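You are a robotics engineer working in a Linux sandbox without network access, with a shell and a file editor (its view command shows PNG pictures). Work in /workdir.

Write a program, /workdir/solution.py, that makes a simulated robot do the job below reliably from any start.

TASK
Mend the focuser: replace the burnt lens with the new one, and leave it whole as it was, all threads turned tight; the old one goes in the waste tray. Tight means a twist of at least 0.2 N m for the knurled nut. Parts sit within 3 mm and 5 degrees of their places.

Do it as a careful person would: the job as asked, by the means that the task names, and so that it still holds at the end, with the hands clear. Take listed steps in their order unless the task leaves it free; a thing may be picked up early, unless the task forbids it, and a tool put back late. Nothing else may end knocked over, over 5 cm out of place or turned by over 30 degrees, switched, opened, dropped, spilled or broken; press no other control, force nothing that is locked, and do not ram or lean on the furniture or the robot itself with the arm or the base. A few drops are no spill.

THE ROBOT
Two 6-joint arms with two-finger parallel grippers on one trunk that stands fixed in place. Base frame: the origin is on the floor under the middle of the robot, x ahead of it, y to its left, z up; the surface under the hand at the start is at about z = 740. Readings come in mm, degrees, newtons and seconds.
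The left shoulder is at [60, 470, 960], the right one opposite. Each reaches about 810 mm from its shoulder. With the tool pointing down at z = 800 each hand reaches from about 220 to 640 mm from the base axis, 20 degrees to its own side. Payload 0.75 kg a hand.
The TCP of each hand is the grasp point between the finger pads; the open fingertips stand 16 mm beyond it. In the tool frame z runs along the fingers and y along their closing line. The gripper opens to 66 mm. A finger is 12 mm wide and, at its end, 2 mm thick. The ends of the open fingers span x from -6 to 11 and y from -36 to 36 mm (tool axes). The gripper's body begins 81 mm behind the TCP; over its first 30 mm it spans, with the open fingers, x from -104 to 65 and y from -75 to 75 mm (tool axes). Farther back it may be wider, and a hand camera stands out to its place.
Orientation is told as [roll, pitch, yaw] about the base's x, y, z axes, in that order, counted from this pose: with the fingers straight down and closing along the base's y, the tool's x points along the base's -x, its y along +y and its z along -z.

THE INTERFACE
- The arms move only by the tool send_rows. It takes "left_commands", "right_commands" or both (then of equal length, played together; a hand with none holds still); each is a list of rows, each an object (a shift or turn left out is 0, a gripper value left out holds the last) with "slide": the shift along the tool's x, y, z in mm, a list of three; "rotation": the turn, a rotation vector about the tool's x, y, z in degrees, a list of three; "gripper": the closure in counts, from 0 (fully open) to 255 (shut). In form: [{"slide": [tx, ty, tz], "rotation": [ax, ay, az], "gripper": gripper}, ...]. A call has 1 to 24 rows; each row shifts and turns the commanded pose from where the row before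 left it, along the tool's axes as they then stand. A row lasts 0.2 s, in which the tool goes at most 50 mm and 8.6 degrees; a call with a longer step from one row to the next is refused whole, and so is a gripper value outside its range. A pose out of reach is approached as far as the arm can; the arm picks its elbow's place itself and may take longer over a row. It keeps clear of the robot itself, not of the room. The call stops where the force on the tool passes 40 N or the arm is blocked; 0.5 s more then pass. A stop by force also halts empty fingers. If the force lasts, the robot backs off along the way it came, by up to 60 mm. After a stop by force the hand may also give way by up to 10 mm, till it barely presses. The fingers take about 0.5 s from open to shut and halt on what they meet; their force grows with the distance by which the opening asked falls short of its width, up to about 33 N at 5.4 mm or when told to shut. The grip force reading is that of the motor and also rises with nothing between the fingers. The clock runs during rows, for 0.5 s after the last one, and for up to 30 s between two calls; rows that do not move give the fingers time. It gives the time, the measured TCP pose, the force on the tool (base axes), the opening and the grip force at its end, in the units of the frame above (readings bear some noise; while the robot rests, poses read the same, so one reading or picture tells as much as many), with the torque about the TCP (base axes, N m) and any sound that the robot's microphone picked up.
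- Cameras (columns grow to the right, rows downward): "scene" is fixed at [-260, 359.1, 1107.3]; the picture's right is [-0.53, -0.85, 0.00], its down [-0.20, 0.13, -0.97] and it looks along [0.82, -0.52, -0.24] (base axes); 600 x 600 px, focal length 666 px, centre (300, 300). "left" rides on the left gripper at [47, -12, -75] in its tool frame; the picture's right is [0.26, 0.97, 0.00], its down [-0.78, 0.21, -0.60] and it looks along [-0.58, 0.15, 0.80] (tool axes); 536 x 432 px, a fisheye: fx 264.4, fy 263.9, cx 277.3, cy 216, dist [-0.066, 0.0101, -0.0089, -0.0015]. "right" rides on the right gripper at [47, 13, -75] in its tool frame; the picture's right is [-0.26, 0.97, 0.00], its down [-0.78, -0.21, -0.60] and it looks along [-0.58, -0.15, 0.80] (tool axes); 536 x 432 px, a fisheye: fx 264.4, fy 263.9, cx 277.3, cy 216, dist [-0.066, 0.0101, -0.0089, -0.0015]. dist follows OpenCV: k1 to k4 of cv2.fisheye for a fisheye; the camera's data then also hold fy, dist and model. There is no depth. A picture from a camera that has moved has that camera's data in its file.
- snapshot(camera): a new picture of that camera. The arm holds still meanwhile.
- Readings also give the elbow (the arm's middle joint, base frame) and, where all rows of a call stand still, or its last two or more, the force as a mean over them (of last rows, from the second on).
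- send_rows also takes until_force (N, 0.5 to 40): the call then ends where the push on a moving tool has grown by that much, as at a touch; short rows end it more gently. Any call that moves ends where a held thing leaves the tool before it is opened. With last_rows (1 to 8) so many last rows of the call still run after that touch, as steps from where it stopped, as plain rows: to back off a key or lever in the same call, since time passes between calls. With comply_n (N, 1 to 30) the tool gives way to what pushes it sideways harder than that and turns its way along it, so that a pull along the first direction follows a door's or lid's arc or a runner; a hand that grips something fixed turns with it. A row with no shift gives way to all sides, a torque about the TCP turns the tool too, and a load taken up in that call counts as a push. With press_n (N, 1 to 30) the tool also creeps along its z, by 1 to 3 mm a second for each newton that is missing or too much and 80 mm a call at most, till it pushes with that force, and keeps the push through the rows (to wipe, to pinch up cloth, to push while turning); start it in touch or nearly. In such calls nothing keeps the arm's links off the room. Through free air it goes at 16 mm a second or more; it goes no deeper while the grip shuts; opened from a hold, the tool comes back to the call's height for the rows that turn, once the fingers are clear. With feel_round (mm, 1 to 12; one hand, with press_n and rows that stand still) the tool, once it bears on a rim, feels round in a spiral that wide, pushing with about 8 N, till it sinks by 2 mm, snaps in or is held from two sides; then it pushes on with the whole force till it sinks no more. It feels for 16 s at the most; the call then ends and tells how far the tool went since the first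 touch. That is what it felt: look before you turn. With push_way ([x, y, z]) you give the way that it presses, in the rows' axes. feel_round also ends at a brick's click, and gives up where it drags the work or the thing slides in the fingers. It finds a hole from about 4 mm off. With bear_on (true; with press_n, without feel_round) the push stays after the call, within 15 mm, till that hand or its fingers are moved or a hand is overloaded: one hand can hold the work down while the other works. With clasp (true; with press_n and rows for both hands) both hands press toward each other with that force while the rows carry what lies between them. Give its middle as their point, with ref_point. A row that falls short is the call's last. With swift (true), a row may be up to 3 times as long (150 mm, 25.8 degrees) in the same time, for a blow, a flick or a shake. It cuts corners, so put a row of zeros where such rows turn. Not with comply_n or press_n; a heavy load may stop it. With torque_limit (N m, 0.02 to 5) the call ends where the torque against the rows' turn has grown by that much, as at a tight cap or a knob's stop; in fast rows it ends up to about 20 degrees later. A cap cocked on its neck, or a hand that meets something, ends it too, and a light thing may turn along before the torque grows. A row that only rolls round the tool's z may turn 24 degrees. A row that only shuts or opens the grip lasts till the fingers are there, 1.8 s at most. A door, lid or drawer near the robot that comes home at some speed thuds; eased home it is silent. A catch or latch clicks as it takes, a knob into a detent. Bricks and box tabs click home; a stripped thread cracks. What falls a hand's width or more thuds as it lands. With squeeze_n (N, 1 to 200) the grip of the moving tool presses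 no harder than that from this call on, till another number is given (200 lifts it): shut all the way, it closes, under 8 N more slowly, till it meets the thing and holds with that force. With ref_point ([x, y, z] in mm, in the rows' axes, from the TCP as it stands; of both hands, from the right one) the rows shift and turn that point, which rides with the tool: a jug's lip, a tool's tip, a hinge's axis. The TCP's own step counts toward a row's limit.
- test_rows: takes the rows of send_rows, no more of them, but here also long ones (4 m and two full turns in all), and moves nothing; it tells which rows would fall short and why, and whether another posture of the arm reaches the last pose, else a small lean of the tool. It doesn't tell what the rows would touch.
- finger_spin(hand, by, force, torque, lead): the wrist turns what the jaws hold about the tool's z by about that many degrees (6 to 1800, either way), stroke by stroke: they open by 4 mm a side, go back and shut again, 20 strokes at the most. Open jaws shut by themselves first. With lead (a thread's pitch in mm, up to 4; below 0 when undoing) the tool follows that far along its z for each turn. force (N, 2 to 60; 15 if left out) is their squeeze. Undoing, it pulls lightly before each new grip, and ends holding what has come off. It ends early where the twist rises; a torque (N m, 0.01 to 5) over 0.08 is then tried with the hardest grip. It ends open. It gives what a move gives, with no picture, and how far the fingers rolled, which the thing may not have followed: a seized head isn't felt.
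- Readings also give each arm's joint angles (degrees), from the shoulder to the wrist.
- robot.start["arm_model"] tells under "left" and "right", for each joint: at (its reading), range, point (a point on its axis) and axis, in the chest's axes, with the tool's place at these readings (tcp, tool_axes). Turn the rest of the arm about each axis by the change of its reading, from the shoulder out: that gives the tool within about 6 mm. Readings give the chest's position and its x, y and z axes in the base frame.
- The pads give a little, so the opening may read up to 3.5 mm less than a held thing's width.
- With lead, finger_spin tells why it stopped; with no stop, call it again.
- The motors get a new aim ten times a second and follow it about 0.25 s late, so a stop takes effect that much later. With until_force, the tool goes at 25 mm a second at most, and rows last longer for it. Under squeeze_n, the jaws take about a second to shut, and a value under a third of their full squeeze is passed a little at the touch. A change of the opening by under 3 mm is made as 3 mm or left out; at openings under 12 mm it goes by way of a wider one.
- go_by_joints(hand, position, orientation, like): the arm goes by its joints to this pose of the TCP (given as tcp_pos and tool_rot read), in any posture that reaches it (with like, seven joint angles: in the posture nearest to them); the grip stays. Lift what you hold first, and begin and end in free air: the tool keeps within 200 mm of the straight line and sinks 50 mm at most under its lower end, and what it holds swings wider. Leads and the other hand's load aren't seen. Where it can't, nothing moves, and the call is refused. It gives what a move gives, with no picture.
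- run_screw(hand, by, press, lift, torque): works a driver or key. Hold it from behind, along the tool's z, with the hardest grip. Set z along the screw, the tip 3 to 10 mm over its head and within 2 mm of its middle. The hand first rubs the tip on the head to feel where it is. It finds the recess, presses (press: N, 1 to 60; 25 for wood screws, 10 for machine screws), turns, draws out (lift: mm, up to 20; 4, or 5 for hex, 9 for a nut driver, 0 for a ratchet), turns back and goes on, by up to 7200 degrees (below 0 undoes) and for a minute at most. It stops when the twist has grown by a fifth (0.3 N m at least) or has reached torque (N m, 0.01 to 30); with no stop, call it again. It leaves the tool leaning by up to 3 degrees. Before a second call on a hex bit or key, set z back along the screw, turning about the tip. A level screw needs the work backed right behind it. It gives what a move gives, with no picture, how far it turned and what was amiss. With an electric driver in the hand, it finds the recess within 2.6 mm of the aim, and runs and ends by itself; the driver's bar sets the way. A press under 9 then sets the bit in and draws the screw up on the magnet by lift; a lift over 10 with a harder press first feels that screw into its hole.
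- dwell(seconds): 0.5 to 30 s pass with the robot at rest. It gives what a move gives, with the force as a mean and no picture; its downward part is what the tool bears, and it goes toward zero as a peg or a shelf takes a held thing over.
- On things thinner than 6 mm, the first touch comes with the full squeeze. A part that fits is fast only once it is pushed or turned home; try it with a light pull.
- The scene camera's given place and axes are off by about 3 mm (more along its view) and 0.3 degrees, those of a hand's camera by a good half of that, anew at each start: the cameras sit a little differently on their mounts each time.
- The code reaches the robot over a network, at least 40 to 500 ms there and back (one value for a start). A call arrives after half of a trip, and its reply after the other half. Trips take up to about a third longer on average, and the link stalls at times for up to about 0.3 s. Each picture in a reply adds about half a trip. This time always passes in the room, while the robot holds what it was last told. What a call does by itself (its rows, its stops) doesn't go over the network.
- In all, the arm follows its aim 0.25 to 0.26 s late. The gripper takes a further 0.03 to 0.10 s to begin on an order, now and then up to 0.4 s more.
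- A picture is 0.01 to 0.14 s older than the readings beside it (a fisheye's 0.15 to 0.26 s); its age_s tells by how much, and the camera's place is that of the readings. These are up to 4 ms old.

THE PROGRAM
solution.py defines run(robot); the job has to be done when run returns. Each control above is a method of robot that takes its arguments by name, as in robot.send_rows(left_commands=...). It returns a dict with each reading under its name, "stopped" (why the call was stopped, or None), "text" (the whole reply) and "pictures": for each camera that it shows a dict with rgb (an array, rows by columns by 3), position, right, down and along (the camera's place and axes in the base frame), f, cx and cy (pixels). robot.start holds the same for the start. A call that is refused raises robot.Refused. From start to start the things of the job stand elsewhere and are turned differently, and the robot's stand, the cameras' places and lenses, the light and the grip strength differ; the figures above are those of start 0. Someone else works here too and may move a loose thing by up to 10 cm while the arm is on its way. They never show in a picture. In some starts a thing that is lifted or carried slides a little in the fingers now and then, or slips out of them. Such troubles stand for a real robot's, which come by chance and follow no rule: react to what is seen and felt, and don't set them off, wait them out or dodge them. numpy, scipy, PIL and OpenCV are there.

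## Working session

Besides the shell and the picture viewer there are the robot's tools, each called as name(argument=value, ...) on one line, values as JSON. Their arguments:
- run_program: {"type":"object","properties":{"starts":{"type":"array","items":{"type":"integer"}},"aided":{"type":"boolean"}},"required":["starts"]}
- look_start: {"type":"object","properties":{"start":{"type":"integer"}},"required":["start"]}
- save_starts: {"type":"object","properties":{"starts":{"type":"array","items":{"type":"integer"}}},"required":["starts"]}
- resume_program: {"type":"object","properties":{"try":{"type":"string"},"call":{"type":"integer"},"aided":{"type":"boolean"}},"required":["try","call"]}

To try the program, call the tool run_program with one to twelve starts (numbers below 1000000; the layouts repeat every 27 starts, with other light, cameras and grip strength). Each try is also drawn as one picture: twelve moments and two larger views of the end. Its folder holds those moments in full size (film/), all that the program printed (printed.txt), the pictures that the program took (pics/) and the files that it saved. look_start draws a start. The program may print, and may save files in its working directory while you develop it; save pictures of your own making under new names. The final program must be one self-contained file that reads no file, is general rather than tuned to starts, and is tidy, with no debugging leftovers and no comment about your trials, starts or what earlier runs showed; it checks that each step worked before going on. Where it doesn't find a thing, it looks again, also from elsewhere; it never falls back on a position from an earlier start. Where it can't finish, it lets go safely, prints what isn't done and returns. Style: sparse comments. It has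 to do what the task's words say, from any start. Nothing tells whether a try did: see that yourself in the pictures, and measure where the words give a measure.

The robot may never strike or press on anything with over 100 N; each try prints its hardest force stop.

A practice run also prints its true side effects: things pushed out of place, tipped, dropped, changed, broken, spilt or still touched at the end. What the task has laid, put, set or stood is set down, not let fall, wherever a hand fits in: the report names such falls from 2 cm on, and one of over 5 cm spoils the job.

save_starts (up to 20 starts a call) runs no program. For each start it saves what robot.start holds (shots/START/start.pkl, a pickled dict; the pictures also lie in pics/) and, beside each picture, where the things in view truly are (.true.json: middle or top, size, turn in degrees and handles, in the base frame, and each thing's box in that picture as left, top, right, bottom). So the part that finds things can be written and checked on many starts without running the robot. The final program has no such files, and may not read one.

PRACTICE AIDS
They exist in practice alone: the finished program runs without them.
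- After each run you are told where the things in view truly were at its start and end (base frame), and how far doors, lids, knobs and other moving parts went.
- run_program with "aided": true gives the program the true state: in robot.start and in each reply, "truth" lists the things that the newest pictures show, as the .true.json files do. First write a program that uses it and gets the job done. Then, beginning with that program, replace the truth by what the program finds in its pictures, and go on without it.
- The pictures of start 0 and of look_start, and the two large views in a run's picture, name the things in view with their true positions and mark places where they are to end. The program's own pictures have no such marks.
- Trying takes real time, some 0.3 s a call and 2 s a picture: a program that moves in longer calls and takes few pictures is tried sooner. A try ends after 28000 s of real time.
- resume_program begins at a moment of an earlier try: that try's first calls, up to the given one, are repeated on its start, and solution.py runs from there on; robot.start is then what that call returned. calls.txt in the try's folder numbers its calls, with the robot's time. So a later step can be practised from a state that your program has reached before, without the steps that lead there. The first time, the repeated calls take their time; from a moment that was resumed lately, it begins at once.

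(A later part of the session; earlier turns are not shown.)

```bash
cd /workdir; grep -vE "see hunt|lower" runs/052_start20/notes.txt | awk '/CASE \(95/{f=1} f' | cut -c1-175 | head -40; tail -c 600 runs/052_start25/calls.txt
```

```text
116/32 CASE (95, 20, 150)
121/33     see lens 0.9 [ 345.3  -333.4   738.94] -4.8 tilt [-0.16 -0.04] moved [ 0.11 -3.77 -1.05]
121/33     like 0.91
123/34     see lens 0.87 [ 345.24 -333.49  738.64] -4.8 tilt [-0.36 -0.06] moved [-0.06 -0.08 -0.29]
123/34     like 0.89
128/34 picked lens [2.23 1.16 0.77] 47.2
130/35     see held 0.82 [ 344.95 -335.85  767.  ] -4.8 tilt [-0.59  0.38] moved [-0.15 -1.56  0.37]
143/37 hunt lens 
145/38 hunt lens 
147/39 hunt lens 0.85 303,-253,747 t0 | 0.85 303,-254,747 t0 | 0.84 303,-254,747 t0 | 0.84 303,-253,747 t0 | 0.84 303,-254,747 t0
149/40 hunted lens 0.85 [ 303.13 -254.04  747.16] 0 108 [([302.0, -245.0, 752.0], 108.0, 165)]
150/40 CASE (0, -20, 150, 20)
154/41     see lens 0.5 [ 301.84 -250.51  741.3 ] 108.9 tilt [-0.07  0.03] moved [-1.3   3.52  1.14]
154/41     like 0.76
156/42     see lens 0.44 [ 302.21 -249.94  742.56] 109.4 tilt [-0.06  0.03] moved [0.37 0.57 1.25]
156/42     like 0.75
159/43     see lens 0.66 [ 302.03 -252.2   740.97] 107.6 tilt [-0.28  0.13] moved [ 2.03 -2.2   0.97]
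159/43     see lens 0.66 [ 302.02 -252.15  741.74] 107.6 tilt [-0.53  0.25] moved [-0.01  0.04  0.77]
159/43     see lens 0.12 [ 302.06 -251.43  739.87] 29.7 tilt [ 0.04 -0.03] moved [ 2.06 -1.43 -0.13]
159/43     see lens 0.12 [ 302.12 -251.51  739.8 ] 28.5 tilt [ 0.04 -0.03] moved [ 0.06 -0.07 -0.07]
159/43     see lens 0.2 [ 300.15 -256.64  740.15] 126.9 tilt [-0.03 -0.02] moved [ 0.15 -6.64  0.15]
159/43     see lens 0.21 [ 299.86 -255.57  740.23] 123.7 tilt [-0.06  0.  ] moved [-0.29  1.07  0.07]
161/44     see lens 0.57 [ 302.95 -251.66  741.76] 107.8 tilt [-0.73 -0.13] moved [ 2.95 -1.66  1.76]
161/44     see lens 0.62 [ 302.71 -251.53  743.32] 107.7 tilt [-1.5  -0.43] moved [-0.23  0.13  1.55]
161/44     see lens 0.18 [ 303.5  -261.89  740.21] 130.4 tilt [-0.1  -0.13] moved [  3.5  -11.89   0.21]
161/44     see lens 0.17 [ 304.86 -262.16  740.25] 125.4 tilt [-0.16 -0.22] moved [ 1.36 -0.27  0.04]
161/44     see lens 0.05 [ 301.64 -251.06  740.1 ] 165.2 tilt [-0.   -0.03] moved [ 1.64 -1.06  0.1 ]
161/44     see lens 0.05 [ 301.67 -251.1   740.19] 165.6 tilt [-0.02 -0.04] moved [ 0.03 -0.04  0.09]
163/45     see lens 0.22 [ 295.82 -256.48  739.73] 118.5 tilt [-0.13 -0.14] moved [-9.18 -1.48 -0.27]
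163/45     see lens 0.24 [ 295.7  -256.54  739.61] 118.6 tilt [-0.2  -0.25] moved [-0.12 -0.06 -0.12]
163/45     see lens 0.09 [ 302.28 -236.13  740.5 ] 147.5 tilt [0.06 0.04] moved [ 2.28 13.87  0.5 ]
163/45     see lens 0.08 [ 304.05 -235.95  740.42] 147.2 tilt [0.11 0.11] moved [ 1.78  0.18 -0.08]
163/45     see lens 0.39 [ 307.57 -251.88  740.08] 100.9 tilt [-0.06 -0.1 ] moved [ 7.57 -1.88  0.08]
163/45     see lens 0.37 [ 307.71 -251.87  739.9 ] 101.0 tilt [-0.18 -0.28] moved [ 0.13  0.02 -0.18]
165/46     see lens 0.5 [ 309.74 -250.79  740.07] 108.5 tilt [0.41 0.09] moved [ 4.74 -0.79  0.07]
165/46     see lens 0.51 [ 309.8  -250.71  740.3 ] 108.6 tilt [0.72 0.23] moved [0.06 0.08 0.23]
165/46     see lens 0.2 [ 304.24 -236.07  739.91] 129.6 tilt [0.01 0.06] moved [ 4.24 13.93 -0.09]
165/46     see lens 0.42 [ 302.13 -238.09  739.97] 123.1 tilt [0.05 0.15] moved [-2.11 -2.02  0.06]
165/46     see lens 0.1 [ 290.03 -253.26  739.97] 162.7 tilt [-0.07  0.02] moved [-9.97  1.74 -0.03]
165/46     see lens 0.11 [ 291.35 -255.77  740.01] 161.6 tilt [-0.04  0.04] moved [ 1.32 -2.51  0.04]
pshot
530 1137.8 s send_rows
531 1138.9 s send_rows
532 1139.8 s send_rows
533 1140.7 s send_rows
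534 1141.5 s send_rows
535 1142.8 s send_rows
536 1142.9 s snapshot
537 1144.5 s send_rows
538 1144.7 s snapshot
539 1145.7 s send_rows
540 1146.7 s send_rows
541 1147.6 s send_rows
542 1148.5 s send_rows
543 1149.4 s send_rows
544 1150.6 s send_rows
545 1150.8 s snapshot
546 1152.4 s send_rows
547 1152.5 s snapshot
548 1153.5 s send_rows
549 1154.6 s send_rows
550 1155.5 s send_rows
551 1156.3 s send_rows
552 1157.2 s send_rows
553 1158.0 s send_rows
554 1159.1 s send_rows
555 1163.7 s send_rows
```

```bash
cd /workdir; ls; wc -l dev/*.py tmp/exp.py; cat dev/job.py
```

```text
dev
old
pics
runs
shots
solution.py
start0
tmp
tools
   43 dev/dbg.py
  211 dev/hand.py
  766 dev/job.py
   31 dev/kin.py
   96 dev/models.py
   91 dev/seek.py
  192 dev/vis.py
   64 tmp/exp.py
 1494 total
from seek import *
from collections import namedtuple
from itertools import chain
from scipy.optimize import least_squares

Grasp=namedtuple('Grasp','T opening width')
LEANS=(0,15,-15,28,-28,38)
def pinch(p,yaw=0,lean=0,tip=0,pad=3):
    """The tool with its fingertips at p, leaning about its closing line and tipped across it."""
    return pose(p,rz(yaw)@DOWN@expm([np.radians(tip),0,0])@expm([0,-np.radians(lean),0]))@pose([-pad,0,-TIP])
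def by_flats(leans=(0,)):
    return [Grasp(pinch([3*np.tan(np.radians(lean))*c,0,3+abs(lean)/20],90-90*c,lean),66,47.5) for lean in leans for c in (1,-1)]
def by_ring(leans=(15,25,35)):
    return [Grasp(pinch([0,0,12.3],side+turn,lean,pad=6.5),52,38.5) for lean in leans for turn in (0,20,-20,40,-40) for side in (90,-90)]
def by_tab(leans=(0,20,-20,38,-38)):
    return [Grasp(pinch([x,0,3+abs(lean)/20],yaw,lean),46,32.5) for lean in leans for x in (-47,47) for yaw in (0,180)]
def by_knurl(leans=(0,)):
    return [Grasp(pinch([0,0,5],yaw,lean,pad=0),44,23.3) for lean in leans for yaw in (0,60,-60,120,-120)]
def round_knurl():
    ways=product(((0,3),(24,4),(41,4),(48,4),(70,4),(90,4),(138,0),(160,1),(180,1.5)),(1,-1),range(0,360,15))
    return [Grasp(pinch([0,0,9.5],yaw,lean*sign)@pose([0,0,deep]),40,23.3) for (lean,deep),sign,yaw in ways]
def any_grasp(name,W):
    """The grasps from above on a part, whichever way it lies."""
    if 'nut' in name: grasps=by_knurl((0,15,30)) if upright(W) else round_knurl()
    else:
        grasps=by_flats(LEANS+(42,-42))+by_tab()
        grasps+=[g._replace(T=g.T@pose(R=expm([tip,0,0])),opening=56) for g in by_flats(LEANS) for tip in (0,.15,-.15)]
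        grasps+=[g._replace(T=pose([0,0,15])@FLIP@g.T) for g in grasps]+(by_ring() if name!='white' else [])
    level_enough=.2 if 'nut' in name else .6
    return [g for g in grasps if (W@g.T)[2,2]<-.68 and abs((W@g.T)[2,1])<level_enough]
def grip_angle(held): return np.degrees(np.arctan2(-held[0,2],-held[2,2]))
def landing(name,held,spot):
    """Tool poses that set a part down on a spot, as far right way up as its lie in the fingers allows."""
    turn=grip_angle(held); sign=np.sign(turn); size=abs(turn); pivot=pose([3,0,11]); poses=[]
    if size>145: steps=[(size-180,180)]
    elif 'nut' in name: steps=[(min(size,42),size-min(size,42))]
    else:
        # A plate is stood on one end, and swivels in the fingers as it is laid flat.
        lean=35+(size-35)/3; steps=np.linspace((lean,size-lean),(30,0),8)
    for lean,tip in steps:
        G=pose(R=spot[:3,:3]@DOWN@ry(-sign*lean)); W=G@pivot@pose(R=ry(sign*(lean+tip)-turn))@inv(pivot)@held
        shift=sign*59*(1-np.cos(np.radians(tip)))*(len(steps)>1)
        poses.append(pose(app(spot,[shift,0,0])-np.r_[middle(W)[:2],lowest(name,W)])@G)
    return poses
def upright(W): return tilt(W)<5 and W[2,3]<TOP+8
def on_table(W): return pose([W[0,3],W[1,3],TOP],rz(yaw_of(W)))
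def facing(W,like): return W@pose(R=rz(180*round(wrap(yaw_of(like)-yaw_of(W))/180)))
def patch(hx,hy,step=12): return ring(np.array(list(product(np.linspace(-hx,hx,int(2*hx/step)+2),np.linspace(-hy,hy,int(2*hy/step)+2)))),0)
def cell(P): return tuple(np.clip(np.round((P[:,:2]-CELLS[0,0])/CELL),0,np.array(CELLS.shape[:2])-1).astype(int).T)
def base_block(W): return block(on_table(W),85,60,0,15)
def leeway(stand,lens): return clearance(app(on_table(lens),RIM),[base_block(stand)])
def tipped_up(W,way,rise):
    """The stand's pose when it is tipped on its feet toward a direction, till the far ones have risen by so much."""
    lever=(app(W,FEET)-W[:3,3])@way; pivot=pose(W[:3,3]+way*lever.max())
    return pivot@pose(R=expm(np.cross([0,0,1],way)*rise/np.ptp(lever)))@inv(pivot)@W
FEET=ring(box(72.1,47.1),0)
RIM=plate_model('lens')[0].P
TOUR=dict(left=((300,60,-35),(400,200,-15),(300,380,0)),right=((540,-360,0),(350,-360,0),(300,-100,30),(470,-120,20)))

class Bench:
    """What is known of the things on the table, and the looking that keeps it true."""
    def __init__(s,robot):
        s.robot=robot; s.right,s.left=Hand(robot,'right'),Hand(robot,'left')
        s.stack=['blue','green','burnt','red','white']; s.nuts={-1:0,1:0}; s.loose={}; s.views=[]
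        s.tight=set(); s.lost=None; s.kept=[]; s.stand=s.tray=s.home=None; s.free=np.zeros(CELLS.shape[:2],bool)
    def stand_solids(s): return stand_model(s.stack,s.nuts)
    def things(s,*skip):
        out=[(part_model(name),W) for name,W in s.loose.items() if name not in skip]
        if 'stand' not in skip: out.append((s.stand_solids(),s.stand))
        if 'tray' not in skip and s.tray is not None: out.append((tray_model(),s.tray))
        return out
    def blocks(s,*skip):
        out=[b for name,W in s.loose.items() if name not in skip for b in part_blocks(name,W)]
        if 'stand' not in skip: out+=stack_blocks(s.stand,s.stack[-1],s.nuts)+[base_block(s.stand)]
        return out+tray_blocks(s.tray)+[block(pose([0,0,TOP]),2000,2000,0,-8)]
    def fits(s,h,G,width,skip=(),room=8,spare=4,rise=70):
        """The joint angles for a grasp that the hand can reach from above without touching anything."""
        if h.posture(raised(G,rise),spare) is not None and clearance(app(G,hull_points(h.side,width)),s.blocks(*skip))>room:
            return h.posture(G,spare)
    def choose(s,h,W,grasps,skip=(),**kw):
        found=[(tilt(g.T@pose(R=DOWN))*8+abs(q[5])+(g.width<40)*200,i) for i,g in enumerate(grasps) for q in [s.fits(h,W@g.T,g.opening,skip,**kw)] if q is not None]
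        return grasps[min(found)[1]] if found else None
    def within(s,h,T,most=592):
        """Draws a pose toward the shoulder until the arm reaches it."""
        d=app(T,[0,0,-200])-h.shoulder; r=np.hypot(*d[:2])
        drawn=[pose(np.r_[d[:2]/r*(np.clip(r,215+less,np.sqrt((most-less)**2-d[2]**2))-r),0])@T for less in (0,10,25,50)]
        return next((D for D in drawn if h.posture(D) is not None),drawn[0])
    def ahead(s,h,W): return heading(W[:3,3]-h.shoulder)
    def reach(s,h,P): return np.linalg.norm((P-h.shoulder)[...,:2],axis=-1)
    def travel(s,h,T,high=TOP+165):
        other=s.left if h is s.right else s.right
        if gap(T,other.pose)<330: s.park(other)
        here=h.pose
        if h.holds and abs(grip_angle(h.held))>43: high+=45
        if gap(T,here)>25 or angle(T[:3,:3]@here[:3,:3].T)>25:
            if here[2,3]<high-5: h.move(s.within(h,raised(here,high-here[2,3])),still=0)
            if T[2,3]<high-5: h.move(s.within(h,raised(T,high-T[2,3])),step=40,still=0)
        h.move(T,step=25 if T[2,3]<high else 40,still=2)
    def park(s,h):
        T=tool_at([310,np.sign(h.shoulder[1])*400,TOP+300],0)
        if gap(T,h.pose)>40:
            h.move(s.within(h,raised(h.pose,max(0,TOP+200-h.pose[2,3]))),still=0); h.move(T,step=45)
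    def overlook(s,h,W,height=230,turn=0,back=0,aside=0):
        """A picture from above a place."""
        ahead=s.ahead(h,W); p=W[:3,3]-back*rz(ahead)[:,0]; p[2]=TOP+height
        s.travel(h,s.within(h,tool_at(p,ahead+turn)@pose([-20,aside*np.sign(h.shoulder[1]),0])))
        return h.look()
    def tour(s,h):
        for x,y,yaw in TOUR[h.side]:
            s.travel(h,s.within(h,tool_at([x,y,TOP+310],yaw)))
            yield h.look()
    def check_mount(s,h,v):
        M,share=fit_mount(v,h.side,h.width,h.mount)
        if share>.3: h.mount=M
        v.T=h.pose@h.mount; v.blind=[(fingers(h.width),inv(h.mount))]
    def seek(s,views,solids,places,sig,hidden=(),sure=1.6,name='',**kw):
        """The best pose of a thing in any of the views, with a score of up to 2."""
        best=0,None
        for v in views:
            v.T=v.hand.true(v.raw)@v.hand.mount; sight=Sight(v,hidden)
            for like,W in sight.search(solids,places,**kw):
                if like<.45: break
                for span in (8,0): W,score=locate(v,solids,W,sig,span,hidden=hidden,name=name)
                like,share=sight.likeness(solids,W); score=(score+like[0])*min(1,share[0]/kw.get('least',.55))
                if score>best[0]: best=score,W
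            if best[0]>sure: break
        note('seek',name,round(best[0],2),best[1] is not None and (best[1][:3,3],round(yaw_of(best[1])),round(tilt(best[1]))))  #dbg
        return best

    def survey(s):
        left=list(s.tour(s.left)); s.views=list(s.tour(s.right))
        s.find_stand(s.views[::-1]+left); s.calibrate(); s.home=on_table(s.stand)
        s.find_tray(left+s.views)
        s.find_part(s.right,'lens',s.views)
        s.loose['lens']=facing(s.loose['lens'],s.stand)
        s.chart(s.views)
        s.mark(s.stand,110,85); s.mark(s.loose['lens'],75,40); s.mark(s.tray,105,70)
    def chart(s,views):
        for v in views:
            v.T=v.hand.true(v.raw)@v.hand.mount
            s.free|=Sight(v).bare(np.dstack([CELLS,np.full(CELLS.shape[:2],TOP)]))[1]
    def mark(s,W,hx,hy): s.free[cell(app(W,patch(hx,hy,3)))]=True
    def looks(s,h,W=None):
        """Pictures from over a place and round it, then of the whole table."""
        if W is not None:
            for turn,back in ((0,0),(-70,70),(70,70),(0,-90)):
                s.views.append(s.overlook(h,W,250,turn,back)); yield s.views[-1]
        yield from s.tour(h)
    def find_stand(s,views=()):
        for source in (views,s.looks(s.right,s.stand)):
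            score,W=s.seek(source,s.stand_solids(),area(240,720,-500,300,8),[15,15,15,.1,.1,.15],core=30,count=2,name='stand')
            if score>1.15: s.stand=W if s.stand is None else facing(W,s.stand); return
        raise Trouble('the stand cannot be found')
    def find_tray(s,views=()):
        for source in (views,s.looks(s.left,s.tray)):
            score,W=s.seek(source,tray_model(),area(260,740,-250,480,10),[20,20,10,.06,.06,.2],s.things('tray','burnt'),core=15,count=2,name='tray')
            if score>1.2: s.tray=on_table(W); return
        raise Trouble('the waste tray cannot be found')
    def spy(s,name,views):
        """Searches the views for a loose part. Tells whether it was found."""
        nut='nut' in name; last=s.loose.get(name); places=area(220,760,-560,420,4 if nut else 5)
        if last is not None and not upright(last): return False
        if last is not None: places=places[np.linalg.norm(places-last[:2,3],axis=1)<260]
        score,W=s.seek(views,part_model(name),places,[10,10,3,.03,.03,1e-4 if nut else .15],s.things(name),1.55,core=12,turns=[0] if nut else range(0,180,15),name=name)
        if score<1.25: W=s.trace_lens() if name=='lens' else None
        if W is not None: s.loose[name]=level(W if last is None else facing(W,last))
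        return W is not None
    def find_part(s,h,name,views=()):
        if not (views and s.spy(name,views) or s.spy(name,s.looks(h,s.loose.get(name,s.stand)))): s.hunt(h,name)
    def strays(s,name,views):
        """Places where the views agree on a part's colour and it could rest, the nearest to its last place first."""
        last=s.loose.get(name,s.stand)[:3,3]; P=CELLS[s.free]; P=P[np.linalg.norm(P-last[:2],axis=1)<300]
        P=np.vstack([ring(P,TOP+z) for z in range(7,135,5)]); Q=np.abs(app(inv(on_table(s.stand)),P))
        P=P[(Q[:,2]<42)|(Q[:,0]<100)&(Q[:,1]<70)]; P=P[:len(P)//100*100]
        votes=np.array([stray(v,name,s.things(name),P) for v in views]); P=P[(votes.sum(0)>1)&(votes.min(0)>=0)]
        size=65 if name in ('red','white') else 20; found=[]
        while len(P)>2 and len(found)<12:
            some=P[::len(P)//600+1]; mid=some[(np.linalg.norm(some[:,None]-some,axis=2)<size*.6).sum(1).argmax()]
            for _ in range(3): near=np.linalg.norm(P-mid,axis=1)<size; mid=P[near].mean(0)
            found.append((np.linalg.norm(mid-last)+900/near.sum(),mid)); P=P[~near]
        return [mid for _,mid in sorted(found,key=lambda f:f[0])[:3]]
    def rate(s,name,W,v,views):
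        """Fits a part freely in one view, and scores that pose by all of them and by how it would rest."""
        solids,others=part_model(name),s.things(name); step,play,spin=(90,20,1e-4) if 'nut' in name else (180,8,.2)
        for span in (10,0): W,_=locate(v,solids,W,[8,8,8,.25,.25,spin],span,others,name='hunt')
        floors=(0,13) if clearance(on_table(W)[None,:3,3],s.blocks(name)[:-1])<10 else (0,)
        over=min((lowest(name,W)-TOP-floor for floor in floors),key=abs); lies=abs(wrap(tilt(W),step))<play and abs(over)<9
        if lies:
            floor=lowest(name,W)-over; W=level(W,step); ray=W[:3,3]-v.T[:3,3]; W=pose(ray*(floor-lowest(name,W))/ray[2])@W
            W,_=locate(v,solids,W,[3,3,1,.01,.01,spin/4],0,others,name='hunt')
        scores=sorted(locate(view,solids,W,[1.5,1.5,1,.02,.02,spin/10],0,others,name='hunt')[1] for view in views)
        apart=clearance(middle(W)[None],stack_blocks(s.stand,s.stack[-1],())[2:])
        unlikely=apart<-2 or not lies and (over<-9 or over>9 and apart>35)
        return (np.mean(scores[len(views)//4:])+scores[-1])/2+.06*lies-.4*unlikely,W
    def guesses(s,name,views):
        """Fits of a part wherever its colour shows, with their scores."""
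        sights=[Sight(v) for v in views]; solids=part_model(name)
        for mid in s.strays(name,views):
            ways=sorted(postures(name,mid),key=lambda W:-sum(sight.likeness(solids,W)[0][0] for sight in sights))
            for W,v in product(ways[:24],views): yield s.rate(name,W,v,views)
    def hunt(s,h,name):
        """Finds a part that may lie any way up, and on anything."""
        views=[]
        for v in s.looks(h,s.loose.get(name,s.stand)):
            views=views[-2:]+[v]
            found=sorted(s.guesses(name,views),key=lambda f:-f[0])[:5] if len(views)>2 else []
            note('hunt',name,' | '.join('%.2f %d,%d,%d t%d'%(f,*middle(W),tilt(W)) for f,W in found))  #dbg
            if not found or found[0][0]<.4: continue
            W=found[0][1]; high=clearance(middle(W)[None],stack_blocks(on_table(s.stand)))<130
            close=s.overlook(h,W,max(W[2,3]-TOP+70,165 if high else 95),back=20)
            ways=product((W@side for _,W in found for side in (np.eye(4),other_side(name))),views+[close])
            fits=[s.rate(name,W,v,views+[close]) for W,v in ways]
            score,W=max(fits,key=lambda f:f[0])
            note('hunted',name,round(score,2),middle(W),round(tilt(W)),round(yaw_of(W)),truth_of(name))  #dbg
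            if score>.55: s.loose[name]=W; return
        raise Trouble('the %s cannot be found'%title(name))
    def trace_lens(s):
        """Finds the new lens by as much of its dark outline as shows round the stand's base."""
        g=np.arange(-250,251,2.); F=on_table(s.stand); P=app(F,np.stack(np.meshgrid(g,g,[9.]),-1)[:,:,0]); others=s.things('lens')
        views=[v for v in s.views if gap(v.T,F)<220]
        if not views: return None
        I=np.array([Sight(v,others).at(P) for v in views]); seen=I[...,3]>.9
        dark,golden=(I[...,0]<105)&(np.abs(I[...,1])<30),(I[...,2]>60)&(I[...,1]<.8*I[...,2])
< truncated lines 243-529 >
... that take the base off the lens, with their costs. A foot that crosses the lens would drag it."""
        F=on_table(s.stand); L=on_table(s.loose['lens'])
        for d in (F[:3,:3]@rz(turn)[:,0] for turn in range(0,360,10)):
            far=next(far for far in range(10,400,5) if leeway(pose(d*far)@F,L)>24)
            rubs=sum(clearance(app(F,FEET)+d*u,part_blocks('lens',L))<12 for u in range(0,far,5))
            yield far+resting*rubs*(5+10*abs(d@F[:3,0])),d*far
    def plan_off(s,resting):
        """Where the slide off the lens begins, the slide, the stand's pose at its start, and the grip for it."""
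        F=on_table(s.stand); h=s.right
        berth=h.shoulder+(s.home[:3,3]-h.shoulder)*min(1,465/s.reach(h,s.home[:3,3]))
        def cost(way):
            move,(length,shift)=way; astray=gap(pose([*move,0]+shift)@F,pose(berth))
            return length+(.15+resting)*np.hypot(*move)+.4*astray+3*max(0,astray-120)
        for move,(_,shift) in sorted(product(product(range(-120,121,30),repeat=2),s.ways_off(resting)),key=cost):
            start=pose([*move,0])@F; d=unit(shift)
            if not all(s.way_is_clear(W,'lens') for W in (start,pose(shift)@start)[not any(move):]): continue
            tipped=tipped_up(start,d,24*resting); found=s.holds_for(h,start,pose(shift+20*d)@tipped)
            if found: return start,shift,tipped,found[1]
        raise Trouble('there is no room to draw the stand off the new lens')
    def pinned(s): return clearance(app(on_table(s.stand),FEET),part_blocks('lens',on_table(s.loose['lens'])))<8
    def draw_off(s):
        """Slides the stand off the lens: tipped up if it rests on it, else after a wedged lens has had time to ease."""
        h=s.right; resting=tilt(s.stand)>3.8; start,shift,tipped,g=s.plan_off(resting); F=on_table(s.stand)
        pinned=s.pinned()
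        note('draw off',(start-F)[:2,3],shift,shift@F[:3,:3],'resting',resting,'pinned',pinned)  #dbg
        s.hold_stand(h,g); held=inv(h.pose)@s.stand; h.haul(start@inv(F)@h.pose)
        if resting:
            h.haul(pose(unit(shift)*8)@tipped@inv(held),step=3,lift=10)
            note('tipped',h.force,h.width,rel())  #dbg
            h.haul(pose(shift)@tipped@inv(held),lift=10)
            note('hauled',h.force,h.width,rel())  #dbg
            h.move(on_table(h.pose@held)@inv(held),step=4,free=False)
        else:
            h.relax()
            note('moved',h.force,h.width,rel())  #dbg
            if pinned: h.bide(60)
            h.haul(pose(shift)@h.pose)
        note('hauled',h.force,h.width,rel())  #dbg
        s.release_stand(h,on_table(h.pose@held))
    def pry(s,seconds):
        """Leans the stand toward the wedged lens, so that its weight levers the lens loose."""
        h=s.right; F=on_table(s.stand); way=F[:3,1]*np.sign((inv(F)@s.loose['lens'])[1,3]); tipped=tipped_up(F,way,16)
        found=s.holds_for(h,tipped,pose(way*seconds/10)@tipped)
        if not found: return
        s.hold_stand(h,found[1]); held=inv(h.pose)@s.stand
        for t in range(0,seconds,30):
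            h.haul(pose(way*t/10)@tipped@inv(held),step=3,near=2); h.bide(30)
        h.give_way(); s.release_stand(h,on_table(h.pose@held))
    def review(s):
        """Finds the stand, which may lean, and the lens beside it, both in one picture."""
        h=s.right
        for turn,back in ((0,10),(-80,30),(80,30),(0,70)):
            v=s.overlook(h,s.loose['lens'],190,turn,back); s.views=[v]
            W,score=locate(v,s.stand_solids(),s.stand,[30,30,15,.1,.1,.15],40,top=2,name='stand')
            if score>.6:
                s.stand=W
                if s.spy('lens',[v]): s.chart([v]); return
        s.find_stand(); s.calibrate(); s.find_part(h,'lens',s.views)
    def free_lens(s):
        """Frees the new lens where it lies under the stand's base, for as long as it keeps giving way."""
        room=lambda:leeway(s.stand,s.loose['lens']); track=[]
        if room()>-2 and tilt(s.stand)<2: return
        for turn in range(24):
            s.mark(s.loose['lens'],75,40); track.append(inv(on_table(s.stand))@s.loose['lens'])
            if turn>4 and gap(track[-1],track[-5])<7: break
            if turn%2 and s.pinned(): s.pry(150)
            else: s.draw_off()
            s.review()
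            print(turn,I((inv(on_table(s.stand))@s.loose['lens'])[:2,3]),round(room()),round(tilt(s.stand),1),rel(),LAST['d']['clock'],flush=True)  #dbg
            if room()>4:
                s.calibrate(); s.find_part(s.right,'lens',s.views[::-1])
                if room()>0 and tilt(s.stand)<2: return
        raise Hopeless('the new lens is wedged in the base of the stand and does not come free')
    def prepare(s):
        s.free_lens(); s.draw_stand_near()
        relay=next(filter(s.tray_plan,s.spots('burnt')),None)
        if relay is not None: s.kept=[('burnt',relay)]
        if s.choose(s.right,s.loose['lens'],by_flats(),('lens',)) is None: s.bring('lens')

    def nut_pose(s,x,rise): return s.stand@pose([46*x,0,100+rise])
    def over_nut(s,h,x,roll):
        yaw=s.ahead(h,s.nut_pose(x,0))-roll
        return pinch([46*x,0,145],yaw-yaw_of(s.stand),pad=0)
    def take_nut(s,h,x):
        """Sees how high the nut stands and shuts the fingers on it, with the wrist's axis through it."""
        v=h.look()
        if not s.see_stand(v): raise Trouble('the stand is lost from sight')
        N,score=locate(v,nut_model(hole=s.nuts[x]>2),s.nut_pose(x,s.nuts[x]),[.4,.4,1.5,1e-4,1e-4,1e-4],name='nut')
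        s.nuts[x]=float(np.clip((inv(s.stand)@N)[2,3]-100,0,9))
        G=pinch(app(N,[0,0,max(5,8.5-s.nuts[x])]),tool_yaw(h.pose),pad=0); h.settle(G,.45,1.5,.7)
        e=h.error(G)[0]  #dbg
        h.grip(0)
        note('  take',e,h.width,'rise',round(s.nuts[x],1),round(score,2),[t[0][2] for t in truth('nut')],quiet=True)  #dbg
        return abs(h.width-23.2)<2.5
    def regrip(s,h,x,roll):
        for _ in range(3):
            h.grip(34); h.roll(roll,last=[{},{}],torque_limit=.15)
            if s.take_nut(h,x): return
        raise Trouble('a nut could not be gripped')
    def reach_nut(s,h,x,roll):
        h.grip(36); s.visit_stand(h,s.over_nut(h,x,roll))
        h.move(pinch(app(s.nut_pose(x,s.nuts[x]),[0,0,12]),tool_yaw(h.pose),pad=0),step=10)
    def room_for(s,name,wanted=None):
        W=s.spot(name,wanted) if wanted else None
        if W is None: W=s.spot(name)
        if W is None and s.kept: s.kept=[]; W=s.spot(name)
        if W is None: raise Trouble('there is no room on the table for the '+title(name))
        return W
    def undo_nut(s,x):
        if x not in s.nuts: return
        h=s.right; name='nut %d'%x; spot=s.room_for(name); s.reach_nut(h,x,160); turned=s.nuts[x]*288
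        for _ in range(16):
            s.regrip(h,x,160); seen=s.nuts[x]; start=h.roll_angle()
            h.roll(-160); turned+=start-h.roll_angle(); s.nuts[x]=min(7.6,seen+1.1)
            if turned<2400 or seen<5.5: continue
            P=h.pose; h.held=inv(P)@s.nut_pose(x,7.5); h.move(raised(P,14),step=4,free=False)
            note('nut lift',h.pose[:3,3]-P[:3,3],h.force,h.width)  #dbg
            if h.pose[2,3]-P[2,3]>7 and h.width>20:
                del s.nuts[x]; h.holds=name; h.move(raised(P,35))
                return s.lay(h,spot)
            h.grip(34); h.move(P,step=4)
        raise Trouble('a nut does not come off')
    def slip_on(s,h,seat,depth):
        """Brings the held part's holes over the posts and lowers it till the posts are depth deep in them."""
        solids=part_model(h.holds); seat=seat.copy(); seat[2,3]=POST
        s.travel(h,raised(s.stand@seat@inv(h.held),25))
        s.in_hand(h,h.look()); h.move(raised(s.stand@seat@inv(h.held),8),step=6,still=2)
        for dx,dy in [(0,0)]*3+[(1.2*np.cos(a),1.2*np.sin(a)) for a in np.arange(9)*2.4]:
            v=h.look(); s.in_hand(h,v)
            s.see_stand(v,0,(1,1,.5,.002,.002,.008),[(solids,h.pose@h.held)])
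            G=pose([dx,dy,0])@s.stand@seat@inv(h.held); h.settle(raised(G,4),.4,2,.5)
            e=h.error(G)  #dbg
            h.lower(raised(G,-depth-2),2.5,2.,.3); sunk=h.error(G)[0][2]
            note('slip on',h.holds,*e,'sunk',round(sunk,1),h.error(G)[0][:2],h.force,h.held[:3,3])  #dbg
            if sunk>depth-2.5: return
            h.move(raised(G,7),step=4,still=2)
        raise Trouble('the %s does not go onto the posts'%title(h.holds))
    def do_nut(s,x):
        h=s.right; name='nut %d'%x
        if x in s.tight: return
        if x in s.nuts: s.reach_nut(h,x,-160)
        else:
            h.grip(36); over=s.over_nut(h,x,-160); s.visit_stand(h,over)
            s.fetch(name,by_knurl())
            s.slip_on(h,pose([46*x,0,0],rz(yaw_of(over@h.held))),6)
            s.nuts[x]=7.5; h.holds=None; h.roll(160); s.nuts[x]=7.
        needed=.325
        for _ in range(18):
            s.regrip(h,x,-160); seen=s.nuts[x]; start=h.roll_angle()
            d=h.roll(160,rate=23.5 if seen>2 else 14,torque_limit=.2); turned=h.roll_angle()-start
            s.nuts[x]=max(0,seen-turned/288); note('  turned',round(turned),h.torque,quiet=not d['stopped'])  #dbg
            if s.nuts[x]<1.5 and (d['stopped'] or seen<.3):
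                if s.tighten(h)>needed: break
                needed=max(needed-.015,.28)
        else: raise Trouble('a nut does not turn tight')
        h.grip(36); h.move(raised(h.pose,40)); s.nuts[x]=0; s.tight.add(x)
    def tighten(s,h):
        """Turns on in small steps. Gives the highest twist read, of which about 0.06 N m is the wrist's own friction."""
        twist=[0]
        while len(twist)<16 and h.roll_angle()<165 and np.mean(twist[-2:])<.34:
            h.send([dict(rotation=[0,0,3]),{},{}]); twist.append(h.torque[2])
        note('tighten',np.array(twist),round(h.roll_angle()))  #dbg
        return np.convolve(twist,[.5,.5]).max()

    def plate_grasp(s,kind):
        g=s.choose(s.right,s.stand@pose([0,0,SEAT[kind]]),by_flats(),('stand',),spare=0)
        if g is None: raise Trouble('the stand is out of reach')
        return g.T
    def take_off(s,kind,wanted=None):
        if kind not in s.stack: return
        h=s.right; spot=s.room_for(kind,wanted); seat=pose([0,0,SEAT[kind]]); g=s.plate_grasp(kind)
        for _ in range(3):
            h.grip(66); s.visit_stand(h,pose([0,0,135])@g)
            h.move(raised(s.stand@seat@g,8),step=12,still=2); s.see_stand(h.look())
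            G=s.stand@seat@g; h.settle(G,.5,1.5,.6)
            if abs(h.grip(0)-47.5)<3: break
        else: raise Trouble('the %s could not be gripped'%title(kind))
        P=h.pose; h.holds,h.held=kind,inv(P)@s.stand@seat; s.stack.remove(kind)
        for z in np.arange(14,POST-SEAT[kind]+22,14):
            h.move(raised(P,z),step=5,still=0)
            note('  lift',h.pose[:3,3]-P[:3,3],h.force,quiet=True)  #dbg
        if h.pose[2,3]-P[2,3]<POST-SEAT[kind]+3: raise Trouble('the %s sticks on the posts'%title(kind))
        s.lay(h,spot)
    def put_on(s,kind):
        if kind in s.stack: return
        h=s.right; seat=pose([0,0,SEAT[kind]]); g=s.plate_grasp(kind)
        h.grip(66); s.visit_stand(h,pose([0,0,150])@g); s.visit_stand(h,pose([0,0,120])@g)
        s.fetch(kind,by_flats(),[Grasp(g,66,47.5)])
        seat=seat@pose(R=rz(180*round(yaw_of(g@h.held)/180)))
        s.slip_on(h,seat,9); G=s.stand@seat@inv(h.held)
        for sway in (3,4,5,6,7,8,4,6,8,10):
            G[:2,3]=h.pose[:2,3]; h.lower(raised(G,-8),3,2.5,.15)
            note('seated',kind,sway,*h.error(G),h.force)  #dbg
            if h.error(G)[0][2]>-3.5: break
            h.rock(sway)
        else: raise Trouble('the %s does not slide down to its seat'%title(kind))
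        h.relax(); h.grip(62); s.stack.append(kind); h.move(pose([0,0,135-SEAT[kind]])@G,step=12)

    def mend(s):
        if not s.free.any(): s.survey()
        if 'burnt' in s.stack:
            if len(s.nuts)==2: s.prepare()
            for x in (-1,1): s.undo_nut(x)
            s.take_off('white'); s.take_off('red'); s.take_off('burnt',s.tray_plan)
        for kind in ('lens','red','white'): s.put_on(kind)
        for x in (-1,1): s.do_nut(x)
        s.discard()
        s.slide_stand(s.home,15)
        s.park(s.right); s.park(s.left)
    def let_go(s):
        """After a setback: sets down what is still held and lifts the hands clear."""
        for h in (s.right,s.left):
            if h.holds and h.width<8:
                s.lost=h,h.holds; s.loose[h.holds]=on_table(h.pose@h.held); h.holds=None
            if not h.holds: h.grip(max(h.width+12,36))
            if h.pose[2,3]<TOP+160: h.move(s.within(h,raised(h.pose,TOP+165-h.pose[2,3])),step=10)
            if h.holds: s.lay(h,None)
    def reclaim(s,h,name):
        """Finds a part that has slipped, and lays it on the table unless it fell where it belongs."""
        h.grip(66); W=s.loose[name]
        if name=='burnt' and gap(W,s.tray)<150 and s.in_tray(h): del s.loose[name]; return
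        s.hunt(h,name)
        if name in SEAT and gap(s.loose[name],s.stand)<4 and tilt(s.loose[name])<5 and abs(s.loose[name][2,3]-TOP-SEAT[name])<4:
            if abs(wrap(yaw_of(s.loose[name])-yaw_of(s.stand),180))<5: s.stack.append(name); del s.loose[name]; return
        for _ in range(6):
            W=s.loose[name]
            if upright(W) or name=='burnt' and (len(s.tight)==2 or slope(W)<5 and W[2,3]<TOP+21): return
            s.bring(name)
        raise Trouble('the %s could not be laid right way up'%title(name))
    def recover(s):
        s.let_go()
        if s.lost: s.reclaim(*s.lost); s.lost=None
    def undone(s):
        steps={'the burnt lens is not taken out':'burnt' in s.stack,'the burnt lens is not in the waste tray':'burnt' in s.stack or 'burnt' in s.loose or 'burnt' in (s.right.holds,s.left.holds)}
        steps.update({'the %s is not on the posts'%title(kind):kind not in s.stack for kind in ('lens','red','white')})
        steps['the nuts are not both tight']=len(s.tight)<2 and ('burnt' not in s.stack or s.nuts!={-1:0,1:0})
        steps['the stand is not back in its place']=s.home is not None and gap(s.stand,s.home)>30
        return [step for step,left in steps.items() if left]
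    def give_up(s):
        """Leaves things as safely and tidily as it can."""
        steps=[s.let_go]
        if s.home is not None and len(s.nuts)==2: steps.append(lambda:s.slide_stand(s.home,15))
        for step in steps+[s.let_go,lambda:s.park(s.right),lambda:s.park(s.left)]:
            try: step()
            except (Trouble,s.robot.Refused) as error: print('While tidying up:',error)

def run(robot):
    job=Job(robot); patience=8; trouble=None
    while patience>0:
        try:
            if trouble: job.recover()
            job.mend(); print('The focuser is mended.')
            return
        except (Trouble,robot.Refused) as error:
            trouble=error; patience-={Dropped:1,Hopeless:8}.get(type(error),2); print('Setback:',error)
            note('TROUBLE',error)  #dbg
    job.give_up(); print('Not done:','; '.join(job.undone() or [str(trouble)]))
```

```bash
cd /workdir; sed -n 240,400p dev/job.py
```

```text
            return [pose(raw[:3,3]+[0,0,x[5]],expm(x[:3])@raw[:3,:3])@M@T for raw,T in seen],M,pose(x[6:9],expm([x[9],x[10],0])@rz(x[11]))
        def residual(x,firm):
            Ws,M,W=model(x); D=[pose([0,0,-60])@inv(W)@V@pose([0,0,60]) for V in Ws]
            return np.concatenate([np.r_[d[:3,3]/.7,logm(d[:3,:3])/.003] for d in D]+[x[3:5]/.005,x[:3]/.05,x[5:6]/3,firm*np.r_[x[8]-TOP,x[9:11]*300]])
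        for attempt in range(3):
            seen.clear()
            for turn,back,z in ((0,20,260),(-115,40,185),(0,60,175),(115,40,185)):
                v=s.overlook(h,s.stand,z+15*attempt,turn*(1-.1*attempt),back); s.views.append(v)
                if not turn: s.check_mount(h,v)
                W,score=locate(v,S,s.stand,[30,30,30,.2,.2,.2],40,top=2,name='stand')
                if score<.7: W,score=locate(v,S,W,[30,30,30,.2,.2,.2],16,name='stand')
                if score>.55: seen.append((h.raw,inv(v.T)@W)); s.stand=W
            if len(seen)<3: s.find_stand(); continue
            for firm in (0,10):
                r=least_squares(residual,np.r_[np.zeros(6),s.stand[:3,3],0,0,yaw_of(s.stand)],x_scale=[.01]*5+[1]*4+[.01,.01,1],args=(firm,)); x=r.x
                if np.hypot(*x[9:11])>.025: break
            note('calibrated',np.degrees(x[:5]),x[5:9],np.degrees(x[9:11]),round(x[11],1),round(r.cost,1))  #dbg
            if r.cost<60 and angle(expm(x[:3]))<10:
                h.dR,h.dp=expm(x[:3]),np.array([0,0,x[5]]); _,h.mount,s.stand=model(x); h.aligned=True
                return
        raise Trouble('the views of the stand do not agree')
    def align(s,h):
        """Corrects the left hand's readings by a view of the stand."""
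        S=s.stand_solids(); h.grip(66)
        for lean,height in ((20,200),(30,230),(10,260)):
            T=s.within(h,pinch(app(s.stand,[0,0,height]),s.ahead(h,s.stand),lean)@pose([40,0,0]),580); s.travel(h,T)
            v=h.look(); s.check_mount(h,v); seen=s.stand
            for span in (40,10): seen,score=locate(v,S,seen,[30,30,20,.06,.06,.06],span,top=3,name='align')
            if score>.55 and angle(seen[:3,:3].T@s.stand[:3,:3])<12:
                P=s.stand@inv(seen)@h.pose; h.dR=P[:3,:3]@h.raw[:3,:3].T; h.dp=P[:3,3]-h.raw[:3,3]; h.aligned=True
                note('aligned',round(score,2),h.dp,np.degrees(logm(h.dR)))  #dbg
                return
        raise Trouble('the left hand does not see the stand')
    def see_stand(s,v,span=12,sig=(4,4,.7,.004,.004,.05),hidden=()):
        W,score=locate(v,s.stand_solids(),s.stand if tilt(s.stand)>1.5 else level(s.stand),sig,span,hidden=hidden,name='stand')
        if score>.35: s.stand=W
        return score>.35
    def visit_stand(s,h,T):
        """Goes to a pose over the stand, given in the stand's axes, and finds the stand anew from there."""
        for _ in range(3):
            s.travel(h,s.within(h,s.stand@T)); v=h.look()
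            if s.see_stand(v,20,(10,10,1.5,.006,.006,.1)): return
            s.find_stand(); s.stand=on_table(s.stand)
        raise Trouble('the stand is lost from sight')
    def see_part(s,h,name,span):
        W=s.loose[name]; v=h.look(); turn=1e-4 if 'nut' in name else span/100; solids=part_model(name)
        others,hidden=((),s.things(name)) if upright(W) else (s.things(name),()); rise,tip=(2.5,.01) if slope(W)<5 else (span,.08)
        W,score=locate(v,solids,settled(W),[span,span,rise,tip,tip,turn],span,others,2,hidden,name=name)
        like=Sight(v,hidden).likeness(solids,W)[0][0] if hidden else 1
        note('    like',round(like,2))  #dbg
        seen=like>.5 and score>(.45 if hidden else .38)
        if seen: s.loose[name]=settled(W)
        return seen
    def see_tray(s,h):
        for _ in range(2):
            v=s.overlook(h,s.tray,220,aside=110*bool(h.holds)); W=s.tray
            for span in (40,10): W,score=locate(v,tray_model(),on_table(W),[span,span,4,.02,.02,.1],span,top=2,hidden=s.things('tray','burnt'),name='tray')
            if score>.55: s.tray=on_table(W); return v
            s.find_tray([v])
        return v
    def in_hand(s,h,v):
        W,score=locate(v,part_model(h.holds),h.pose@h.held,[4,2,3,.03,.1,.03] if 'nut' not in h.holds else [3,1,2,.02,.05,1e-4],12,top=2,name='held')
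        if score>.4: h.held=inv(h.pose)@W
    def spots(s,name):
        """Free places on the table for a part within easy reach of the right hand, the nearest to the stand first."""
        h=s.right; nut='nut' in name; blocks=s.blocks(name)[:-1]+[block(W,60,30,10,16) for other,W in s.kept if other!=name]; body=patch(22,35) if nut else patch(64,44)
        low=cv2.distanceTransform(s.free.astype(np.uint8),cv2.DIST_L2,3)*CELL
        high=cv2.distanceTransform((s.free|(CELLS[...,0]<270)&(np.abs(CELLS[...,1])<400)).astype(np.uint8),cv2.DIST_L2,3)*CELL
        P=ring(area(255,600,-480,120,15),TOP); r=s.reach(h,P); P,r=P[(r>260)&(r<562)],r[(r>260)&(r<562)]
        for p in P[np.argsort(np.linalg.norm(P-s.stand[:3,3],axis=1)+.6*np.maximum(0,r-480))]:
            for turn in (0,) if nut else (0,30,-30,60,-60,90):
                W=pose(p,rz(s.ahead(h,pose(p))+turn)); G=W@by_flats()[0].T; B=app(W,body)
                if low[cell(B)].min()>4 and clearance(B,blocks)>6 and high[cell(app(G,hull_points('right',66)))].min()>12 and s.fits(h,G,66,(name,),7.9,8) is not None and clearance(app(G,hull_points('right',66)),stack_blocks(s.stand))>20: yield W
    def spot(s,name,wanted=lambda W:True):
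        """A place for a part that a fresh look shows to be bare."""
        for _ in range(6):
            W=next(filter(wanted,s.spots(name)),None)
            if W is None: return None
            P=app(W,patch(26,26,4) if 'nut' in name else patch(62,36,4))
            seen,bare=Sight(s.overlook(s.right,W,190),s.things()).bare(P[:,None]); taken=(seen&~bare).ravel()
            note('spot',name,W[:2,3],round(yaw_of(W)),'seen',round(seen.mean(),2),'taken',round(taken.mean(),2))  #dbg
            if taken.mean()<.04: return W
            s.free[cell(P[taken])]=False

class Job(Bench):
    def lie_of(s,h,name):
        """A part's pose. A nut has no front, so its axes are turned to suit the hand."""
        W=s.loose[name]
        if 'nut' in name:
            z=W[:3,2]; y=np.cross([0,0,1],z) if slope(W)>5 else rz(s.ahead(h,W))[:,1]
            s.loose[name]=pose(W[:3,3],ortho(np.array([np.cross(unit(y),z),unit(y),z]).T))
        return s.loose[name]
    def pick(s,h,name,grasps):
        """Takes up a loose part. Tells whether one of the grasps fitted."""
        nut='nut' in name
        for _ in range(6):
            W=s.lie_of(h,name); g=s.choose(h,W,grasps,(name,),room=2,spare=0)
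            if g is None: return False
            h.grip(g.opening); s.travel(h,raised(W@g.T,65))
            if not s.see_part(h,name,30): s.find_part(h,name); continue
            if gap(W,s.loose[name])>20 or angle(W[:3,:3].T@s.loose[name][:3,:3])>15: continue
            h.move(raised(s.loose[name]@g.T,22),step=12,still=2)
            if not s.see_part(h,name,10): s.find_part(h,name); continue
            G=s.loose[name]@g.T; h.move(raised(G,9),step=6); h.settle(raised(G,8),.7 if nut else 1.2,3,1)
            shallow=35<g.width<40
            if h.lower(raised(G,-6*shallow),2 if shallow else 3) and shallow: h.relax()
            if nut: h.settle(pose(np.r_[G[:2,3],h.pose[2,3]],G[:3,:3]),1.2,4,1.5,2)
            if h.error(G)[0][2]>-5 and abs(h.grip(0)-g.width)<3.5:
                note('picked',name,h.error(G)[0],h.width)  #dbg
                h.holds,h.held=name,inv(h.pose)@s.loose.pop(name)
                h.move(raised(h.pose,30),step=8,still=2); s.in_hand(h,h.look())
                return True
            note('missed',name,h.error(G)[0],h.width)  #dbg
            h.grip(g.opening); h.move(raised(h.pose,40))
        raise Trouble('the %s could not be picked up'%title(name))
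    def put(s,h,W):
        """Sets the held part down, unless it meets something on the way. Tells whether it did."""
        name=h.holds; s.travel(h,s.within(h,raised(W@inv(h.held),45),600)); s.in_hand(h,h.look())
        G=W@inv(h.held); h.move(raised(G,12),step=8); h.lower(raised(G,-12))
        if h.error(G)[0][2]<-4: h.lower(raised(G,-12),short=4)
        note('put',name,h.error(G)[0],h.force)  #dbg
        if h.error(G)[0][2]<-9:
            h.move(raised(G,60),step=12); return False
        s.loose[name]=level(raised(h.pose@h.held,h.error(G)[0][2])); h.relax(); h.grip(h.width+12); h.move(raised(h.pose,45),step=12)
        return True
    def lay(s,h,spot):
        """Sets the held part down at a spot, or at another one if that is taken or out of reach."""
        name=h.holds; nut='nut' in name
        def way(W):
            if nut: W=pose(W[:3,3],rz(yaw_of(W)+yaw_of(h.pose@h.held)-tool_yaw(h.pose)))
            ways=[W@pose(R=rz(side)) for side in range(0,360,60 if nut else 180)]
            rolls=[(abs(q[5]),i) for i,W in enumerate(ways) for q in [s.fits(h,W@inv(h.held),62,(name,),3,0,45)] if q is not None]
            return ways[min(rolls)[1]] if rolls else None
        for attempt in range(3):
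            places=chain([spot] if spot is not None and not attempt else [],s.spots(name))
            W=next((W for W in map(way,places) if W is not None),None)
            if W is None: break
            if s.put(h,W): return
            s.free[cell(app(W,patch(20,20,3)))]=False
        raise Trouble('the %s could not be set down'%title(name))
    def usable(s,h,name,W,grasps):
        near=lambda G:np.linalg.norm(app(raised(G,60),[0,0,-200])-h.shoulder)<592
        return [g for g in grasps if near(W@g.T) and s.fits(h,W@g.T,min(62,g.opening),(name,),3,2,60) is not None]
    def fetch(s,name,grasps,wished=()):
        """Takes a part with one of these grasps, first moving it to where they fit if need be."""
        for _ in range(3):
            if wished and s.pick(s.right,name,wished) or s.pick(s.right,name,grasps): return
            s.bring(name)
        raise Trouble('the %s cannot be taken where it lies'%title(name))
    def bring(s,name,wanted=lambda W:True):
        """Moves a part to a free spot by whatever grasp reaches it."""
        h=s.right; here=s.lie_of(h,name); hull=hull_points(h.side,60)
        def lands(g): return abs(grip_angle(inv(g.T)))<=43 or app(landing(name,inv(g.T),np.eye(4))[0],hull)[:,2].min()>0
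        g=s.choose(h,here,list(filter(lands,any_grasp(name,here))),(name,),room=2,spare=0)
        if g is None: raise Trouble('the %s cannot be gripped where it lies'%title(name))
        if abs(grip_angle(inv(g.T)))>43: return s.turn_over(h,name,g)
        W=s.room_for(name,lambda W:wanted(W) and any(s.fits(h,W@pose(R=rz(side))@g.T,g.opening,(name,),6,4) is not None for side in (0,180)))
        if s.pick(h,name,[g]): s.lay(h,W)
    def turn_over(s,h,name,g):
        """Takes a part that lies the wrong way up, and sets it down turned as far as one grasp allows."""
        def way(spot):
```

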